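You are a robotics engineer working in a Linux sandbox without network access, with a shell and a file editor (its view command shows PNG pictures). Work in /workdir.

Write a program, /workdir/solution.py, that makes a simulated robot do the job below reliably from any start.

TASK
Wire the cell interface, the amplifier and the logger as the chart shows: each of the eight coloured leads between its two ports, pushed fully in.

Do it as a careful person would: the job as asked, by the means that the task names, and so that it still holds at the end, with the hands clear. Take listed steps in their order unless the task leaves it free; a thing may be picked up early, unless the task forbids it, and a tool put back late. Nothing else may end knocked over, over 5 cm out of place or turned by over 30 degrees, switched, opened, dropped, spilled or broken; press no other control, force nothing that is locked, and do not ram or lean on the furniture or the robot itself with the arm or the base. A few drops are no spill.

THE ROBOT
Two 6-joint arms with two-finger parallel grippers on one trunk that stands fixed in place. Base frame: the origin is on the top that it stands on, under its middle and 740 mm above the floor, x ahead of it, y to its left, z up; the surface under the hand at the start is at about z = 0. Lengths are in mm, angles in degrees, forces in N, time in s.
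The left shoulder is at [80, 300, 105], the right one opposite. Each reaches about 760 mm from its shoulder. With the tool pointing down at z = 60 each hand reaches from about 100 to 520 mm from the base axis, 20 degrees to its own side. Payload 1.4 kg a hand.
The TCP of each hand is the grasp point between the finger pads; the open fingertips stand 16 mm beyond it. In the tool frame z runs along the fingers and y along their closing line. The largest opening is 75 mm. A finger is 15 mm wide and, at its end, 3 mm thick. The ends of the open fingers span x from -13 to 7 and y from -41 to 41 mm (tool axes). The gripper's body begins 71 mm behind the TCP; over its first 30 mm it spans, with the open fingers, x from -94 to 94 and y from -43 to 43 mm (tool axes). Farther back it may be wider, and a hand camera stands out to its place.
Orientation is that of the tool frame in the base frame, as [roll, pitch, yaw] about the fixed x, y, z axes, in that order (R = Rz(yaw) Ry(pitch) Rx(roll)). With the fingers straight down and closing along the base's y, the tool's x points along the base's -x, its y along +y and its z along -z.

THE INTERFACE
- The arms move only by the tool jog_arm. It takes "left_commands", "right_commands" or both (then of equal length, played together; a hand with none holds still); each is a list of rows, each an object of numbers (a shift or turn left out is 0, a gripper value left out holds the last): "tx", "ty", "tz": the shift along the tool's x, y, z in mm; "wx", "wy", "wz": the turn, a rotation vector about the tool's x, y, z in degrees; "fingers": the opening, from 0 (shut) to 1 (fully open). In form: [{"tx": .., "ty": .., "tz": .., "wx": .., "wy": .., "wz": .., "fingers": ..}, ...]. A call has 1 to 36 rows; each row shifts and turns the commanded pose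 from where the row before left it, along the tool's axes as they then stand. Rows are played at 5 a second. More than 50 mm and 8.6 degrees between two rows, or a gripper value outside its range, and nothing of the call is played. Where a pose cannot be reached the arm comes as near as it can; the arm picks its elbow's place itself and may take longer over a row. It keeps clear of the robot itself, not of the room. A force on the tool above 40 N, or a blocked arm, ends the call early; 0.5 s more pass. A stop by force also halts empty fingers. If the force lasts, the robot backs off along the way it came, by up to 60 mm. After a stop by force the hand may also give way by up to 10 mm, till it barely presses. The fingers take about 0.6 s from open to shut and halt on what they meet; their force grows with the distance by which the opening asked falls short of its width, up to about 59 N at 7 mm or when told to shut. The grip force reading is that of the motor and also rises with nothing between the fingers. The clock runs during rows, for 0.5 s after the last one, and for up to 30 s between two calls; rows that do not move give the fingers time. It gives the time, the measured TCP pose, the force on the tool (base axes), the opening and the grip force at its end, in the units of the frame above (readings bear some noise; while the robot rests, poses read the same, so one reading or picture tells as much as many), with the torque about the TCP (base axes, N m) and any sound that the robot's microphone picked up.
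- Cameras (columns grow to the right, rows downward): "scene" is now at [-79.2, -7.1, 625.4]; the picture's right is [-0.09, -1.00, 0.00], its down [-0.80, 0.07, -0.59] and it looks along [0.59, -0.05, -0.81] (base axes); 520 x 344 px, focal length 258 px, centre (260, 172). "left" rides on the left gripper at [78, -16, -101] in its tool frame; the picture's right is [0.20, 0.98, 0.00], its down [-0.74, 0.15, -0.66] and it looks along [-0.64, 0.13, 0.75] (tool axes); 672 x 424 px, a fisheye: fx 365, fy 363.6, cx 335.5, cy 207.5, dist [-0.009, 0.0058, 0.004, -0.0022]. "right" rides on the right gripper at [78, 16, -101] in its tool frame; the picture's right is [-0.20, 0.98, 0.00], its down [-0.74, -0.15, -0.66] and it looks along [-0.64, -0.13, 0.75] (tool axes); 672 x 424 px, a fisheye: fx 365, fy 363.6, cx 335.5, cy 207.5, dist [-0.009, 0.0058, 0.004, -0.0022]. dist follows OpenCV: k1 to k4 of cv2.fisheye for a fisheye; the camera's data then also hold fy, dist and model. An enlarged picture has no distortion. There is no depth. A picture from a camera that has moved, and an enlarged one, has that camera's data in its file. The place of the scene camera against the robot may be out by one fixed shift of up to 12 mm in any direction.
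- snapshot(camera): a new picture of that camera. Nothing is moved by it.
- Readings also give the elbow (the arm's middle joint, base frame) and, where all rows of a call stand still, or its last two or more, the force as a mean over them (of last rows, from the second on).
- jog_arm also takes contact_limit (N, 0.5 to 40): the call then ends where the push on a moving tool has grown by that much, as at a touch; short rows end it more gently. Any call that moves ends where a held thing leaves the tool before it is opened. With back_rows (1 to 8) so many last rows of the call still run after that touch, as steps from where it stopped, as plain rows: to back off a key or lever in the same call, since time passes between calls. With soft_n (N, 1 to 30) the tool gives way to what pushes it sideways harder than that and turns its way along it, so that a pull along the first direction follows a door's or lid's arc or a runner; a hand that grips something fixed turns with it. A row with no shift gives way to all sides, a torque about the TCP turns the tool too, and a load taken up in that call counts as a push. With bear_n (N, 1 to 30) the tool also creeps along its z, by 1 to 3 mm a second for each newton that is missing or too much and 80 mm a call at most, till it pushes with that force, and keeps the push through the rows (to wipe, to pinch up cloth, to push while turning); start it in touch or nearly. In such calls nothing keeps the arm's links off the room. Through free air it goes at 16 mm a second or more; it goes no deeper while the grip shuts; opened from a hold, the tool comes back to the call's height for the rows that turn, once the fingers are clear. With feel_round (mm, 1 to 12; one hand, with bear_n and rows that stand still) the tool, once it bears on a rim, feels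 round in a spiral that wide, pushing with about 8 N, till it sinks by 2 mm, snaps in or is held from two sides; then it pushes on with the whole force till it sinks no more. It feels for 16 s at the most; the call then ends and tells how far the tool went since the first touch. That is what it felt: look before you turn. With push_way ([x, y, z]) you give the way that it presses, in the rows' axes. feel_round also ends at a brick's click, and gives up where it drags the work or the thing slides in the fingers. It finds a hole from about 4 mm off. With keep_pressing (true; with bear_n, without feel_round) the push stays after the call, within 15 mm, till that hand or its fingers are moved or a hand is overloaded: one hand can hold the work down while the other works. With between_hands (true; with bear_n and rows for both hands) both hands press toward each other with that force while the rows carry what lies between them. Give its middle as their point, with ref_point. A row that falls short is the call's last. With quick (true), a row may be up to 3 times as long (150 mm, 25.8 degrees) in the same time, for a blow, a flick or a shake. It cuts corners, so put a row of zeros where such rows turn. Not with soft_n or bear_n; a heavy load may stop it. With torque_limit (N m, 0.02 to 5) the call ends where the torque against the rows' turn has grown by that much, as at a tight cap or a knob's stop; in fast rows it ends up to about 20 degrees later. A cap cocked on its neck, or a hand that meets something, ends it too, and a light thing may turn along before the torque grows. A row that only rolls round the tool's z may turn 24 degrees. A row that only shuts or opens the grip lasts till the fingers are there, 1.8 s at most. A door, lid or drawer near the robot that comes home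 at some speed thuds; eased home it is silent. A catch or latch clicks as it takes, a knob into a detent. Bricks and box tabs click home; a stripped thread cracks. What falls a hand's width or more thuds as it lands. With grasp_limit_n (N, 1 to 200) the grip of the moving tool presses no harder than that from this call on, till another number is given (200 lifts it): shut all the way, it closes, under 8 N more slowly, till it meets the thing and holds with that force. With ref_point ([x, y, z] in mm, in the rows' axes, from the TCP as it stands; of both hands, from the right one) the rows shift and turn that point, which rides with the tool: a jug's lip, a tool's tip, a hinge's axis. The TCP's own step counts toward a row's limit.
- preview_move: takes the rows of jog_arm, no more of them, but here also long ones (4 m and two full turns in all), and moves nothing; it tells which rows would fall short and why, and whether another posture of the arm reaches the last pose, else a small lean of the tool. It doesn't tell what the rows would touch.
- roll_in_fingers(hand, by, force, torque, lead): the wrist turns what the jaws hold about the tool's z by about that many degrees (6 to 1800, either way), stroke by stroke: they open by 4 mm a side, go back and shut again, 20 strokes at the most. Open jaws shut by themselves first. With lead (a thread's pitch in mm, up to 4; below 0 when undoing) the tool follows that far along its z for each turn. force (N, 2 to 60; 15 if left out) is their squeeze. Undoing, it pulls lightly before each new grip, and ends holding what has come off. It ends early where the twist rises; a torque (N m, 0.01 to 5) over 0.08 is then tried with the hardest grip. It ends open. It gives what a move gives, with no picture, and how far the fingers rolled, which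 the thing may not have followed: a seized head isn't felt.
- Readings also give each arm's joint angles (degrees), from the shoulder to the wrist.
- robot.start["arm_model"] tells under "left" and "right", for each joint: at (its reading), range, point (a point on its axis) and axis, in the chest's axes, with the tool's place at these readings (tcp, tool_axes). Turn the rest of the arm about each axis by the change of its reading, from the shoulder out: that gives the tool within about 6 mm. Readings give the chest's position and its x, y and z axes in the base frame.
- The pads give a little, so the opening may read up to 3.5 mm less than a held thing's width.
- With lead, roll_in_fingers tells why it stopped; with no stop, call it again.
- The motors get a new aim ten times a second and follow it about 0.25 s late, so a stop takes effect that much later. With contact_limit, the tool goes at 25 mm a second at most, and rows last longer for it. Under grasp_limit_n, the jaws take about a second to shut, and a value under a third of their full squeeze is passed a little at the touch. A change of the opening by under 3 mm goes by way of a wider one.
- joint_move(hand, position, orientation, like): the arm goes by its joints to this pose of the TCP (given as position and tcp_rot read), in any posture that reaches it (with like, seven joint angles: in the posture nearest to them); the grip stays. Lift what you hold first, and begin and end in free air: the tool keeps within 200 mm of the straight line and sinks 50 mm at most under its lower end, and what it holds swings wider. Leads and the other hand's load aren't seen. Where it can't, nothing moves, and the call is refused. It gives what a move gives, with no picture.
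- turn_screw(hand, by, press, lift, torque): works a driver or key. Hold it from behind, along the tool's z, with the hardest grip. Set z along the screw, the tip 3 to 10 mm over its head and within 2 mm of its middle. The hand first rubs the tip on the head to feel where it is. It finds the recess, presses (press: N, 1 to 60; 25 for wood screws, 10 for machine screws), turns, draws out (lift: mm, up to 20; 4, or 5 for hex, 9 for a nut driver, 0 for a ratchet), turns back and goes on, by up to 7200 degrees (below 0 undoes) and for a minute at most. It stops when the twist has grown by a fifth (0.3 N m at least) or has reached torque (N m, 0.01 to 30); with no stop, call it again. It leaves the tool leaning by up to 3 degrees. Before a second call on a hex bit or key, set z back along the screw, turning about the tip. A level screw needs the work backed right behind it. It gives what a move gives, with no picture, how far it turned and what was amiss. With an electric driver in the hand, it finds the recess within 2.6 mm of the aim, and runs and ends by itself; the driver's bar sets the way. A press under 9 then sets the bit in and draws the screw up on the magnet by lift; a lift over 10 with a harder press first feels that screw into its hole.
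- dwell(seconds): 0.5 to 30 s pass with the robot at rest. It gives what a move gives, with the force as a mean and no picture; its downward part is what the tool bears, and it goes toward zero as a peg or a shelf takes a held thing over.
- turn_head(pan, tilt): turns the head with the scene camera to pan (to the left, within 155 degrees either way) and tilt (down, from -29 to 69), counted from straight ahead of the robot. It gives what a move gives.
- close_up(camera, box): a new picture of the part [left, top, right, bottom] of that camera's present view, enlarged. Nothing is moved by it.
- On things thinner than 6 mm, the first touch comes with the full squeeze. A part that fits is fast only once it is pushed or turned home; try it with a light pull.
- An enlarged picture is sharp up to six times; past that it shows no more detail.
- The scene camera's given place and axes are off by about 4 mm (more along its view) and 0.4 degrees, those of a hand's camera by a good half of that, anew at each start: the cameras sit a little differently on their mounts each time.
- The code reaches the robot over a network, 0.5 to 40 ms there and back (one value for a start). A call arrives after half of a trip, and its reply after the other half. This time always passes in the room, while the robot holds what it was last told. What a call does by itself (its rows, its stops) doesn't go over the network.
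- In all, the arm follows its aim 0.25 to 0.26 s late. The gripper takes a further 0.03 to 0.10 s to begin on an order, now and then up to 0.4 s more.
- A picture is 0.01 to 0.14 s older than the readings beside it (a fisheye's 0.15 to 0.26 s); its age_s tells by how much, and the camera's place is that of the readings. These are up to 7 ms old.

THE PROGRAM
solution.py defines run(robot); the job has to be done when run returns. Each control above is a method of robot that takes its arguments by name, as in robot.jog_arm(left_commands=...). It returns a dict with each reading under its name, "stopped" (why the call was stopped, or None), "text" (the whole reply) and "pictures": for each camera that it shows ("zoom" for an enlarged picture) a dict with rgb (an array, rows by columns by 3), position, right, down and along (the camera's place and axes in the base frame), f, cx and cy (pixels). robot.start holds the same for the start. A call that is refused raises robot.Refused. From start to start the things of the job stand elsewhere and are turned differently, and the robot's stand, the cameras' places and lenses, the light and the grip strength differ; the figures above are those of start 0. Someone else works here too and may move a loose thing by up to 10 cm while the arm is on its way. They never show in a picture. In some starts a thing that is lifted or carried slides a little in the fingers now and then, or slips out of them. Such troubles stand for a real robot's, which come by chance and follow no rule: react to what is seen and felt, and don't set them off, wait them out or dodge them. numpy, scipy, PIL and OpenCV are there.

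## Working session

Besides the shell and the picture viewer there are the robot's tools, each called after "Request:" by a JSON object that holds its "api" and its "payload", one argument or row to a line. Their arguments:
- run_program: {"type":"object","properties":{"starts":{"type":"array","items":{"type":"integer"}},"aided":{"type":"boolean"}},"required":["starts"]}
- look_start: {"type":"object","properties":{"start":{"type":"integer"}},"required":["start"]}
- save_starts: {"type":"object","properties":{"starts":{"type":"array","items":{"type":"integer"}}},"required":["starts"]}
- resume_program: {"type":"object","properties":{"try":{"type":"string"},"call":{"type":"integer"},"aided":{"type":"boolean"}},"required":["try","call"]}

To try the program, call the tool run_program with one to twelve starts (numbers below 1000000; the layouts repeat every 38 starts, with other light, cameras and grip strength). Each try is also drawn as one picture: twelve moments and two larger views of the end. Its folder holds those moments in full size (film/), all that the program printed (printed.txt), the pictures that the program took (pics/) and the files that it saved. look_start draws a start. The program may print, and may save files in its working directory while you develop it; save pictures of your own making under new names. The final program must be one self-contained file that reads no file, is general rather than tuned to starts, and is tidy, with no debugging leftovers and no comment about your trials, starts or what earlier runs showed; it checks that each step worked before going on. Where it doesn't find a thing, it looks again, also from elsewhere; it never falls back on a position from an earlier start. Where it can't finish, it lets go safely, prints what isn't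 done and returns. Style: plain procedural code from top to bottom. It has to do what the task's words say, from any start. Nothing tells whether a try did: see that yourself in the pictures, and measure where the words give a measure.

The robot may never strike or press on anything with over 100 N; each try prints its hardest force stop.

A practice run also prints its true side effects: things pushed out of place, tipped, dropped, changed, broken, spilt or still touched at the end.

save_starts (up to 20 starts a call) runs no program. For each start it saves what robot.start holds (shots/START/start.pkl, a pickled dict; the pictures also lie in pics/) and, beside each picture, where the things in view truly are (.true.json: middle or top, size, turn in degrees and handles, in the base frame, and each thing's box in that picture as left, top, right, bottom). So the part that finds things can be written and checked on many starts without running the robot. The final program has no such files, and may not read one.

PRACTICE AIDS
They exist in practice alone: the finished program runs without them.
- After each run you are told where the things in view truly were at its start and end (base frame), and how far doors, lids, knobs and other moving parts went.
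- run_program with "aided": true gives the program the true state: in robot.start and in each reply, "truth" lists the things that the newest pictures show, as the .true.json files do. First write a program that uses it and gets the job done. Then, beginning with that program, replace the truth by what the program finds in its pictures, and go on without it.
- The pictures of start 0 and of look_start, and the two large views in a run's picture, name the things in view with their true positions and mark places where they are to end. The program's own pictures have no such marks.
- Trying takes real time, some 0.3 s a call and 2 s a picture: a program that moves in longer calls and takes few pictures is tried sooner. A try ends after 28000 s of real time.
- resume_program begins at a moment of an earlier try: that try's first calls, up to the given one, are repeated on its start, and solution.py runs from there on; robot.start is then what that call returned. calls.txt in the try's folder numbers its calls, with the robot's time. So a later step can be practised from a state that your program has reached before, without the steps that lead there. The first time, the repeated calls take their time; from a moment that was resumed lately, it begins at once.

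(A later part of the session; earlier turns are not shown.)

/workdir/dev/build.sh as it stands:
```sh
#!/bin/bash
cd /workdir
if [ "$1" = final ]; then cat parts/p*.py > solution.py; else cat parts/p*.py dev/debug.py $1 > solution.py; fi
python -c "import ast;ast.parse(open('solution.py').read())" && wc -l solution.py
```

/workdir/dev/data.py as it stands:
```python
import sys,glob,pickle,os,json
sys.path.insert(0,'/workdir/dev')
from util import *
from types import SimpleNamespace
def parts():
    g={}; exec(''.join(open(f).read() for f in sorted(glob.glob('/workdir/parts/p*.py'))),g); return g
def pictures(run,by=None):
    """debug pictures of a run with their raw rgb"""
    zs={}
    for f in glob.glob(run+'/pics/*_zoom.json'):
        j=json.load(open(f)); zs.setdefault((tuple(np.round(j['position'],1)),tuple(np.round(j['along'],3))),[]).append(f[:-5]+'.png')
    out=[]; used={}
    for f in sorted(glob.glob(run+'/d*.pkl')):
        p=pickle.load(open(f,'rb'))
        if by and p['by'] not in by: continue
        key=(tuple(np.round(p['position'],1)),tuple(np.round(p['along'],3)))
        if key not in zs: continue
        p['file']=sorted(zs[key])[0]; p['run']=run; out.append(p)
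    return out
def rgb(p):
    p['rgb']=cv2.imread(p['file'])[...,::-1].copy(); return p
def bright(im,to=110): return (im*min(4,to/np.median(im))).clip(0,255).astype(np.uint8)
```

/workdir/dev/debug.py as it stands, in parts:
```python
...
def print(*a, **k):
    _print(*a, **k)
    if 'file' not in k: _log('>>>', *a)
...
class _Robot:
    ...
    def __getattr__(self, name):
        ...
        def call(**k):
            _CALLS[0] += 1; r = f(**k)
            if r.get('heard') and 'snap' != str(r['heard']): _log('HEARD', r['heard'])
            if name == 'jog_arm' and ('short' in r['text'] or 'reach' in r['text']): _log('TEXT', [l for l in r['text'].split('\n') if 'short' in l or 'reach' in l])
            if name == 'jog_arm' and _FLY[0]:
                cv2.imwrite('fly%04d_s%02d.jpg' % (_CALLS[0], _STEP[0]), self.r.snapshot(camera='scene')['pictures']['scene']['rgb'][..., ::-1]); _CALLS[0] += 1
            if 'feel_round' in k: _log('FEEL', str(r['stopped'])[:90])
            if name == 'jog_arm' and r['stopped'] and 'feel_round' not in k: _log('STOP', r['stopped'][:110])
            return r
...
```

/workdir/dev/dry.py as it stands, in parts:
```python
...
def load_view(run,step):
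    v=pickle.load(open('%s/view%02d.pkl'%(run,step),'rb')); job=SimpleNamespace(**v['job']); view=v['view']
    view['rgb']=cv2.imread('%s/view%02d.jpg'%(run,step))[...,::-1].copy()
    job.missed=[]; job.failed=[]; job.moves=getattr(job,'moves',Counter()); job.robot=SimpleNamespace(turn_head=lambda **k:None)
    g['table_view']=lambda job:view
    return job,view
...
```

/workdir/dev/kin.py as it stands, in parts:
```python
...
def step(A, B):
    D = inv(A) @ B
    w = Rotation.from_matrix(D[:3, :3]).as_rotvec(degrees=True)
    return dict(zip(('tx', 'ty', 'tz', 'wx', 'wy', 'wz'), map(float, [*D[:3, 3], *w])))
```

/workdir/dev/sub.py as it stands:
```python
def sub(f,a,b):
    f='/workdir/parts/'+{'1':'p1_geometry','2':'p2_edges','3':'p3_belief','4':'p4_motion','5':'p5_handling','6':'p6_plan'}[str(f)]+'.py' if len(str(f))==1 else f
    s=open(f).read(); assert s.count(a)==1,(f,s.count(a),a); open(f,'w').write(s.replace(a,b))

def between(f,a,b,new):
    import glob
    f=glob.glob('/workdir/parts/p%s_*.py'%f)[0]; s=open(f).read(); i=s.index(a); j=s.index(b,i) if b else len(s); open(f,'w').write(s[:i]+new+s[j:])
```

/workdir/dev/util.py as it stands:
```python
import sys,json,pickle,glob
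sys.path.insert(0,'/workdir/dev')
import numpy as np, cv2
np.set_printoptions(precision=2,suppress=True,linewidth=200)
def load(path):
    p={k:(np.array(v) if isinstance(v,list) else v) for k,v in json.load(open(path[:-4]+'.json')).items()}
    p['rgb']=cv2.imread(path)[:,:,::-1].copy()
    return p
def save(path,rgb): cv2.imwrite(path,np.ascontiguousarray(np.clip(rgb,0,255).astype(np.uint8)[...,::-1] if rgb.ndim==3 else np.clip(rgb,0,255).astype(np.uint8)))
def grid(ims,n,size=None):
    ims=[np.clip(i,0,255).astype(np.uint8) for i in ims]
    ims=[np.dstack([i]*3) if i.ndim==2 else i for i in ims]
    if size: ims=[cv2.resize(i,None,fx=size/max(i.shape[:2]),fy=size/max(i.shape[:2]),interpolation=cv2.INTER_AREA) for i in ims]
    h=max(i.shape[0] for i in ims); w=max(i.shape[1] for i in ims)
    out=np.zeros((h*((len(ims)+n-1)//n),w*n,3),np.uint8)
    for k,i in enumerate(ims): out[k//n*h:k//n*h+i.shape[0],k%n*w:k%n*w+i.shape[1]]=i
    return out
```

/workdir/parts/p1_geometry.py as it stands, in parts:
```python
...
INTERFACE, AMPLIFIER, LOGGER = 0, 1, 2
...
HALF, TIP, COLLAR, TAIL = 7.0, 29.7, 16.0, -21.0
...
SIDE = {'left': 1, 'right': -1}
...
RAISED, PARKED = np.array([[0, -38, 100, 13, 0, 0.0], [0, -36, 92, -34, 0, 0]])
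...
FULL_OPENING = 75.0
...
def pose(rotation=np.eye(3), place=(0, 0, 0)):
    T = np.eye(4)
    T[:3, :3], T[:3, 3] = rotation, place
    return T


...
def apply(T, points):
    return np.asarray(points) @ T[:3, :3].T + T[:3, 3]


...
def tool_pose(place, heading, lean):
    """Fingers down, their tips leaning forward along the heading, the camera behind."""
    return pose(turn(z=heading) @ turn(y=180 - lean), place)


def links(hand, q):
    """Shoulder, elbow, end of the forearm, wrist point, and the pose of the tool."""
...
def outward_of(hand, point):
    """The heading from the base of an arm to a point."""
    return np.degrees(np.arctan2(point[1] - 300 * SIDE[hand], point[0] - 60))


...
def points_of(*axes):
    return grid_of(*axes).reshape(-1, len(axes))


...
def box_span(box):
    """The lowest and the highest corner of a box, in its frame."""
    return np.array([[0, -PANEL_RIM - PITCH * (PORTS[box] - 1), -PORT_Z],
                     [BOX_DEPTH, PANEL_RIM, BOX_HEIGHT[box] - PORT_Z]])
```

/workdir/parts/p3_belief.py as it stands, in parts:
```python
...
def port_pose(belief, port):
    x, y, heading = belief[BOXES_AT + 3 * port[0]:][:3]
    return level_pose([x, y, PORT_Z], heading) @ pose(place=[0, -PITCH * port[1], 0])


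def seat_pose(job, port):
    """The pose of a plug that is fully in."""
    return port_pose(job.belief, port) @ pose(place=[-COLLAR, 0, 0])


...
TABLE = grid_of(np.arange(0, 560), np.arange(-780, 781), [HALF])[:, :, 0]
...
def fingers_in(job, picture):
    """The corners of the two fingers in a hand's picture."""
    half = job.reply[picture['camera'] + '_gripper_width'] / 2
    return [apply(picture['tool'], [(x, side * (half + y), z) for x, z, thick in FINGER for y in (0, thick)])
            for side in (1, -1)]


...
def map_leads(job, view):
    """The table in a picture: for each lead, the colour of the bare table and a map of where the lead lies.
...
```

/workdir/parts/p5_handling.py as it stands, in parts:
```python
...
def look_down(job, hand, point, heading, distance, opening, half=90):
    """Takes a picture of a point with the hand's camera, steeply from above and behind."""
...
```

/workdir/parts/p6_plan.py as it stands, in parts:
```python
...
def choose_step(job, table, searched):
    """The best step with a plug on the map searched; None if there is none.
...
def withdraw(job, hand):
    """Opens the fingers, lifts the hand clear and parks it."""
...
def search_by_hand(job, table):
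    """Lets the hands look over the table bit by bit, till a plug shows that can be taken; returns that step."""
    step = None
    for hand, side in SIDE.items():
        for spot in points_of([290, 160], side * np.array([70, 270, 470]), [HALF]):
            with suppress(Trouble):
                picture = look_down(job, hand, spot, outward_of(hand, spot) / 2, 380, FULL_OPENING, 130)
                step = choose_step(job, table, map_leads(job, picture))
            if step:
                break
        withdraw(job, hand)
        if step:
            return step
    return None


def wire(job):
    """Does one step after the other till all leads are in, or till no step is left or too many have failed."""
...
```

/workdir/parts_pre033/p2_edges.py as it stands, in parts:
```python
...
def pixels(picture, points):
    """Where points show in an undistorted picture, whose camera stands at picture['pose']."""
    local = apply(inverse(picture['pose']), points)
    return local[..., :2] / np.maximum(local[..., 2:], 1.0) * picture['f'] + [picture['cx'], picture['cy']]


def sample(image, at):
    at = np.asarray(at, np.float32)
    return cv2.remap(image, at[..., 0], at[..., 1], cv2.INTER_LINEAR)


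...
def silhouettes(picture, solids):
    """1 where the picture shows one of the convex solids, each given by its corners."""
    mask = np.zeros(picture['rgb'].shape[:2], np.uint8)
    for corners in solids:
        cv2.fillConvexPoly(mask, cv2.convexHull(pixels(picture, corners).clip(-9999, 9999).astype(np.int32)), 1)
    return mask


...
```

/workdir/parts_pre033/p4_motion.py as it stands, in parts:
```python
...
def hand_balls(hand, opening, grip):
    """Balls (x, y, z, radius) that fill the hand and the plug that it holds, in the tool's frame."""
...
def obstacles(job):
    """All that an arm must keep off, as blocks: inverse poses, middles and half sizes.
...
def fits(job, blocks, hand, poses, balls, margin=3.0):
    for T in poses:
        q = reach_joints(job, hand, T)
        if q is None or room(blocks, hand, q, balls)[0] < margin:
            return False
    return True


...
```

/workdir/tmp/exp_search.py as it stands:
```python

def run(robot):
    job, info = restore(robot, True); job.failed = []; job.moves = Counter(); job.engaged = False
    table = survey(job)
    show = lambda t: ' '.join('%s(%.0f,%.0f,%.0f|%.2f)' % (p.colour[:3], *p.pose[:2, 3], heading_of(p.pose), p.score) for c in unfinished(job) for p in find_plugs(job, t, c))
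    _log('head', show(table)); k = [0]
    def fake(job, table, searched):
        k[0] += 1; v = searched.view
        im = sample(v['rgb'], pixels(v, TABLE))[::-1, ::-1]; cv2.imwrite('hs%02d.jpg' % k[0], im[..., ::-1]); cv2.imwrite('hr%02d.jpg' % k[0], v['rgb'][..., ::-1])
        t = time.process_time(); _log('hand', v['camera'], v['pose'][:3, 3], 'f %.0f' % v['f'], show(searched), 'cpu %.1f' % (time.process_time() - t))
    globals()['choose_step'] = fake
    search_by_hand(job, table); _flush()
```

```bash
cd /workdir && cat > tmp/t1.py <<'EOF'
import sys; sys.path.insert(0,'/workdir/dev')
from dry import *
job,view=load_view('runs/022_start6',20)
blocks=obstacles(job)
for distance in (260,290,320):
  print(distance)
  for hand,side in SIDE.items():
    balls=hand_balls(hand,75,None); ahead = np.array([78, 0, -101]) + distance * np.array([-0.36, 0, 0.93]); out=''
    for spot in points_of([310,180,], side * np.array([60,200,340,480]), [HALF]):
        for swing, farther, lean in points_of([0, 15, -15, 35, -35, 70, -70], [0, 25], [18, 30, 42, 5]):
            T = tool_pose(spot + [0, 0, farther], outward_of(hand,spot)/2 + swing, lean) @ pose(place=-ahead)
            if fits(job, blocks, hand, [T], balls, 8): out+=' (%d,%d):%d/%d'%(*spot[:2],swing,lean); break
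        else: out+=' (%d,%d):--'%tuple(spot[:2])
    print(hand,out)
EOF
python tmp/t1.py; python - <<'EOF'
import sys; sys.path.insert(0,'/workdir/dev')
from util import *
ims=[cv2.imread('/workdir/runs/033_start6/h%s%02d.jpg'%(k,i))[...,::-1] for k in 'r' for i in (1,2,3,4)]
save('/workdir/tmp/a.jpg',grid(ims,4,400))
EOF
```

```text
260
left  (310,60):0/18 (310,200):0/18 (310,340):0/18 (310,480):0/18 (180,60):0/18 (180,200):0/18 (180,340):-- (180,480):0/18
right  (310,-60):0/18 (310,-200):0/18 (310,-340):0/18 (310,-480):0/18 (180,-60):0/18 (180,-200):0/18 (180,-340):-- (180,-480):0/18
290
left  (310,60):0/18 (310,200):0/18 (310,340):0/18 (310,480):0/18 (180,60):0/18 (180,200):-- (180,340):-- (180,480):0/18
right  (310,-60):0/18 (310,-200):0/18 (310,-340):0/18 (310,-480):0/18 (180,-60):0/18 (180,-200):-- (180,-340):-- (180,-480):0/18
320
left  (310,60):0/18 (310,200):0/18 (310,340):0/18 (310,480):0/18 (180,60):0/18 (180,200):-- (180,340):-- (180,480):35/30
right  (310,-60):0/18 (310,-200):0/18 (310,-340):0/18 (310,-480):0/18 (180,-60):0/18 (180,-200):-- (180,-340):-- (180,-480):--
```

View /workdir/tmp/a.jpg

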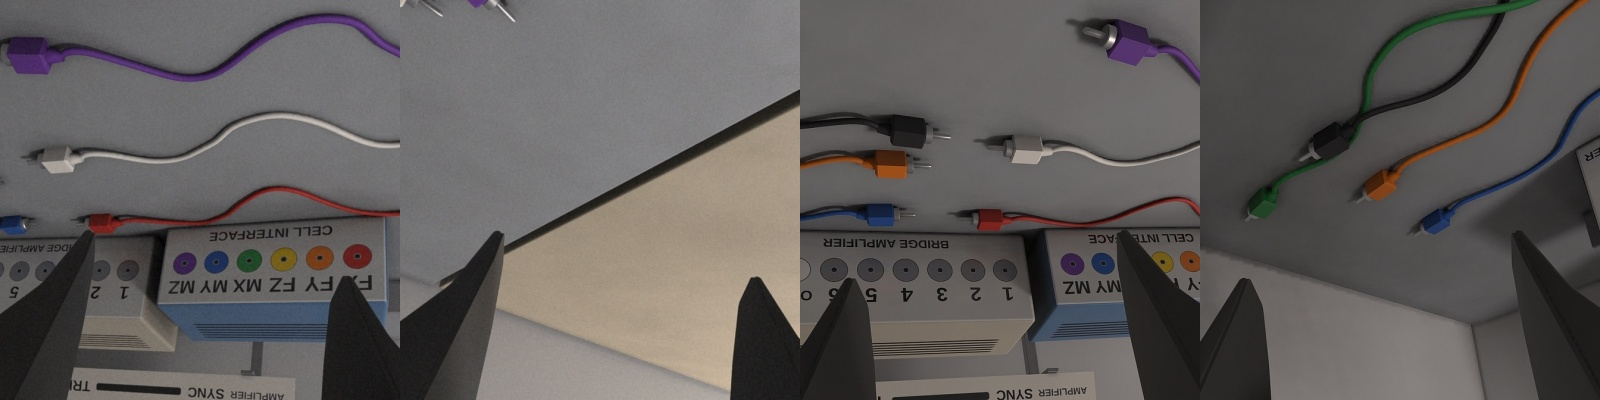

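```bash
cd /workdir && cat > tmp/e2.py <<'EOF'
import sys; sys.path.insert(0,'/workdir/dev')
from sub import *
sub(6,"points_of([290, 160], side * np.array([70, 270, 470]), [HALF])","points_of([170, 280], side * np.arange(60, 500, 140), [HALF])")
sub(6,"380, FULL_OPENING, 130)","260, FULL_OPENING, 160)")
EOF
python tmp/e2.py; python dev/mkresume.py runs/022_start6 34 tmp/exp_search.py
```

```text
1778 solution.py
```

Request:
{"api": "resume_program", "payload": {
  "try": "022_start6",
  "call": 34
}}

```text
start 6: the program ran to its end; ended at 159 s after 40 calls; force stops 0; side effects: none; picture: runs/034_start6/film.png
truly, at the start (base frame, mm): yellow lead middle [98.0, 73.0, 3.0]; yellow plug middle [140.0, 251.0, 7.0], turned -90.0 degrees; yellow plug middle [53.0, -104.0, 7.0], turned -125.0 degrees; purple lead middle [216.0, 160.0, 3.0]; purple plug middle [244.0, 340.0, 7.0], turned -85.0 degrees; purple plug middle [187.0, -20.0, 7.0], turned -120.0 degrees; white lead middle [280.0, 128.0, 3.0]; white plug middle [278.0, 310.0, 7.0], turned -68.0 degrees; white plug middle [281.0, -55.0, 7.0], turned -105.0 degrees; red lead middle [370.0, 121.0, 3.0]; red plug middle [375.0, 304.0, 7.0], turned -68.0 degrees; red plug middle [376.0, -61.0, 7.0], turned -112.0 degrees; green lead middle [244.0, -405.0, 4.0]; green plug middle [222.0, -227.0, 7.0], turned -73.0 degrees; green plug middle [249.0, -586.0, 7.0], turned -158.0 degrees; black lead middle [262.0, -315.0, 3.0]
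truly, at the end (base frame, mm): yellow lead middle [98.0, 73.0, 3.0]; yellow plug middle [140.0, 251.0, 7.0], turned -90.0 degrees; yellow plug middle [53.0, -104.0, 7.0], turned -125.0 degrees; purple lead middle [216.0, 160.0, 3.0]; purple plug middle [244.0, 340.0, 7.0], turned -85.0 degrees; purple plug middle [187.0, -20.0, 7.0], turned -120.0 degrees; white lead middle [280.0, 128.0, 3.0]; white plug middle [278.0, 310.0, 7.0], turned -68.0 degrees; white plug middle [281.0, -55.0, 7.0], turned -105.0 degrees; red lead middle [370.0, 121.0, 3.0]; red plug middle [375.0, 304.0, 7.0], turned -68.0 degrees; red plug middle [376.0, -61.0, 7.0], turned -112.0 degrees; green lead middle [244.0, -405.0, 4.0]; green plug middle [222.0, -227.0, 7.0], turned -73.0 degrees; green plug middle [249.0, -586.0, 7.0], turned -158.0 degrees; black lead middle [262.0, -315.0, 3.0]
  return _methods._mean(a, axis=axis, dtype=dtype,
  ret = um.true_divide(
```

```bash
cd /workdir && cut -c1-230 runs/034_start6/log.txt; dev/build.sh
```

```text
[44 t51] head red(378,-56,-90|2.03) red(377,300,87|2.03) ora(312,-502,-87|2.13) ora(308,-147,90|2.11) yel(57,-100,-102|2.19) yel(142,247,75|2.19) gre(226,-230,105|2.14) gre(250,-580,-87|2.14) blu(398,-508,-84|2.08) blu(376,-154,90
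[46 t69] hand left [ 19.1 136.  212.3] f 627 red(376,-56,-87|1.91) red(374,-2,-105|1.41) blu(375,-156,96|1.56) pur(191,-17,-96|2.06) whi(288,-52,-87|1.73) cpu 3.5
[48 t75] hand left [ 53.6 224.6 241. ] f 627 red(373,196,-93|1.40) red(374,246,96|1.36) yel(140,248,78|2.30) pur(245,333,66|1.70) whi(278,307,93|1.46) cpu 2.9
[50 t81] hand left [ 33.7 379.3 210.5] f 627  cpu 0.1
[52 t87] hand left [117.4 113.2 208.5] f 627 red(380,-46,-72|1.64) red(377,7,-111|1.40) blu(375,-158,-60|1.51) pur(192,-15,-96|2.02) whi(286,-50,-87|1.76) cpu 3.1
[54 t92] hand left [111.7 219.2 208.3] f 627 red(372,298,90|1.71) red(375,200,-93|1.37) whi(278,307,93|1.60) cpu 2.7
[56 t98] hand left [114.4 306.8 208.2] f 627  cpu 0.1
[58 t101] hand left [129.  406.7 211.6] f 627  cpu 0.1
[61 t113] hand right [  27.2 -132.4  204.7] f 627 red(375,-55,-90|1.95) red(374,-12,96|1.39) ora(305,-147,90|1.71) blu(376,-154,93|1.62) pur(191,-14,-99|2.10) whi(286,-47,-90|1.61) bla(272,-136,87|1.77) cpu 5.4
[63 t121] hand right [  32.2 -282.7  203.9] f 627  cpu 0.1
[65 t126] hand right [  36.9 -386.2  204.8] f 627  cpu 0.1
[67 t132] hand right [ 126.  -111.6  207.1] f 627 red(376,-58,-84|2.05) red(378,7,84|1.41) ora(307,-148,90|1.91) blu(374,-154,96|1.91) whi(284,-50,-87|1.75) bla(274,-138,84|1.84) cpu 4.0
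[69 t138] hand right [ 117.2 -217.7  202.9] f 627 red(373,-60,-99|1.80) ora(306,-150,90|2.10) ora(300,-280,69|1.37) gre(226,-234,105|2.21) blu(372,-156,99|1.99) blu(384,-218,-63|1.32) bla(272,-138,84|2.15) bla(266,-182,105|1.42) c
[71 t147] hand right [ 120.  -307.9  203.9] f 627  cpu 0.1
[73 t150] hand right [ 128.5 -409.5  204.3] f 626 ora(310,-504,-90|2.06) ora(308,-454,-108|1.39) gre(252,-584,-87|2.18) blu(393,-510,-87|1.97) whi(439,-690,-147|1.57) whi(485,-687,-15|1.42) cpu 3.8
1754 solution.py
```

```bash
cd /workdir && cat > tmp/e2.py <<'EOF'
import sys; sys.path.insert(0,'/workdir/dev')
from sub import *
between(3,"def hidden_table(job","def without_specks",'''def parked_robot():
    """The corners of those parts of the parked robot that hide some of the table from the head."""
    solids = [points_of([-50, 50], [-50, 50], [0, 40]), points_of([-50, 32], [-800, 800], [0])]
    for hand, side in SIDE.items():
        solids.append(np.concatenate([joint + points_of([-38, 22], [-38, 38], [-15, 15])
                                      for joint in links(hand, PARKED)[0][:2]]))
        solids.append(points_of([20, 97], [195 * side, 350 * side], [0, 5]))
        solids.append(points_of([-20, 106], [258 * side, 346 * side], [0, 138]))
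    return solids


def hidden_table(job, view):
    """Where the boxes or the plugs in them hide the table, and where the robot's black and white parts do."""
    rack = [apply(port_pose(job.belief, (box, 0)), points_of(*box_span(box).T)) for box in range(3)]
    rack += [np.r_[left[[0, 1, 4, 5]], right[[2, 3, 6, 7]]] for left, right in zip(rack, rack[1:])]
    rack += [apply(seat_pose(job, port), points_of([-14, 16], [-8, 8], [-8, 8])) for port in job.seated]
    robot = fingers_in(job, view) if view['camera'] in SIDE else parked_robot()
    at, far = pixels(view, TABLE), port_pose(job.belief, (AMPLIFIER, 0))[0, 3] + 90
    outside = (abs(TABLE[..., 1] - job.wall - 588) > 578) | (TABLE[..., 0] > far)
    return (sample(1 - silhouettes(view, rack), at) == 0) | outside, sample(silhouettes(view, robot), at) > 0


''')
EOF
python tmp/e2.py; python dev/mkresume.py runs/022_start6 34 tmp/exp_search.py
```

```text
1782 solution.py
```

Request:
{"api": "resume_program", "payload": {
  "try": "022_start6",
  "call": 34
}}

```text
start 6: the program ran to its end; ended at 174 s after 40 calls; force stops 0; side effects: none; picture: runs/035_start6/film.png
truly, at the start (base frame, mm): yellow lead middle [98.0, 73.0, 3.0]; yellow plug middle [140.0, 251.0, 7.0], turned -90.0 degrees; yellow plug middle [53.0, -104.0, 7.0], turned -125.0 degrees; purple lead middle [216.0, 160.0, 3.0]; purple plug middle [244.0, 340.0, 7.0], turned -85.0 degrees; purple plug middle [187.0, -20.0, 7.0], turned -120.0 degrees; white lead middle [280.0, 128.0, 3.0]; white plug middle [278.0, 310.0, 7.0], turned -68.0 degrees; white plug middle [281.0, -55.0, 7.0], turned -105.0 degrees; red lead middle [370.0, 121.0, 3.0]; red plug middle [375.0, 304.0, 7.0], turned -68.0 degrees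; red plug middle [376.0, -61.0, 7.0], turned -112.0 degrees; green lead middle [244.0, -405.0, 4.0]; green plug middle [222.0, -227.0, 7.0], turned -73.0 degrees; green plug middle [249.0, -586.0, 7.0], turned -158.0 degrees; black lead middle [262.0, -315.0, 3.0]
truly, at the end (base frame, mm): yellow lead middle [98.0, 73.0, 3.0]; yellow plug middle [140.0, 251.0, 7.0], turned -90.0 degrees; yellow plug middle [53.0, -104.0, 7.0], turned -125.0 degrees; purple lead middle [216.0, 160.0, 3.0]; purple plug middle [244.0, 340.0, 7.0], turned -85.0 degrees; purple plug middle [187.0, -20.0, 7.0], turned -120.0 degrees; white lead middle [280.0, 128.0, 3.0]; white plug middle [278.0, 310.0, 7.0], turned -68.0 degrees; white plug middle [281.0, -55.0, 7.0], turned -105.0 degrees; red lead middle [370.0, 121.0, 3.0]; red plug middle [375.0, 304.0, 7.0], turned -68.0 degrees; red plug middle [376.0, -61.0, 7.0], turned -112.0 degrees; green lead middle [244.0, -405.0, 4.0]; green plug middle [222.0, -227.0, 7.0], turned -73.0 degrees; green plug middle [249.0, -586.0, 7.0], turned -158.0 degrees; black lead middle [262.0, -315.0, 3.0]
```

```bash
cd /workdir && cut -c1-230 runs/035_start6/log.txt | tail -7; dev/build.sh
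```

```text
[61 t112] hand right [  26.9 -132.3  204.6] f 627 red(373,-56,-90|1.94) red(376,10,93|1.39) ora(304,-147,93|1.71) blu(370,-154,90|1.64) pur(190,-16,-99|2.08) whi(283,-49,-90|1.61) bla(270,-136,87|1.78) cpu 5.4
[63 t120] hand right [  32.1 -282.8  204. ] f 627 red(368,-64,-87|1.89) red(366,-16,93|1.37) ora(300,-152,93|2.01) gre(223,-235,108|2.05) blu(366,-160,93|1.96) pur(188,-20,-96|1.64) whi(146,-306,-42|1.45) whi(216,32,63|1.36) bla(2
[65 t132] hand right [  36.6 -385.9  204.9] f 627 ora(306,-502,-84|1.66) gre(248,-580,-84|2.02) blu(392,-515,-18|1.63) whi(448,-683,-9|1.49) whi(491,-682,-6|1.49) bla(242,-490,-99|1.88) bla(242,-458,72|1.41) cpu 5.9
[67 t142] hand right [ 125.7 -111.1  206.7] f 627 red(376,-57,-84|2.03) red(374,-10,-105|1.41) ora(308,-148,90|1.93) blu(374,-156,96|1.86) whi(284,-50,-87|1.75) bla(274,-137,84|1.86) cpu 3.9
[69 t148] hand right [ 118.3 -217.8  203.8] f 627 red(374,-59,-99|1.81) ora(306,-150,90|2.12) ora(307,-264,72|1.35) gre(226,-234,105|2.22) blu(372,-156,99|1.99) blu(390,-254,81|1.35) bla(272,-138,84|2.14) bla(266,-182,108|1.43) cp
[71 t157] hand right [ 120.1 -307.7  204.2] f 627 ora(313,-504,-87|1.97) ora(308,-456,-105|1.38) cpu 4.2
[73 t164] hand right [ 129.4 -409.8  205.2] f 627 ora(311,-504,-87|2.07) ora(307,-458,-108|1.39) gre(252,-584,-87|2.18) blu(394,-510,-87|1.96) whi(441,-689,-159|1.50) whi(484,-688,-12|1.43) bla(246,-491,-99|2.00) cpu 4.6
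1758 solution.py
```

```bash
cd /workdir && cat > tmp/e2.py <<'EOF'
import sys; sys.path.insert(0,'/workdir/dev')
from sub import *
between(6,"def search_by_hand(job","def wire(",'''def search_by_hand(job, table):
    """Lets the hands look over the table bit by bit; returns the best step with a plug that they see, or None."""
    found = []
    for hand, side in SIDE.items():
        for spot in points_of([170, 280], side * np.arange(60, 500, 140), [HALF]):
            with suppress(Trouble):
                picture = look_down(job, hand, spot, outward_of(hand, spot) / 2, 260, FULL_OPENING, 160)
                found.append(choose_step(job, table, map_leads(job, picture)))
        withdraw(job, hand)
    return min(filter(None, found), key=lambda step: step.cost, default=None)


''')
EOF
python tmp/e2.py; sed -i "s/if name == 'jog_arm' and _FLY\[0\]:/if name == 'jog_arm' and _FLY[0] and 0:/" dev/debug.py; dev/build.sh; rm -rf parts_036; cp -r parts parts_036
```

```text
1754 solution.py
```

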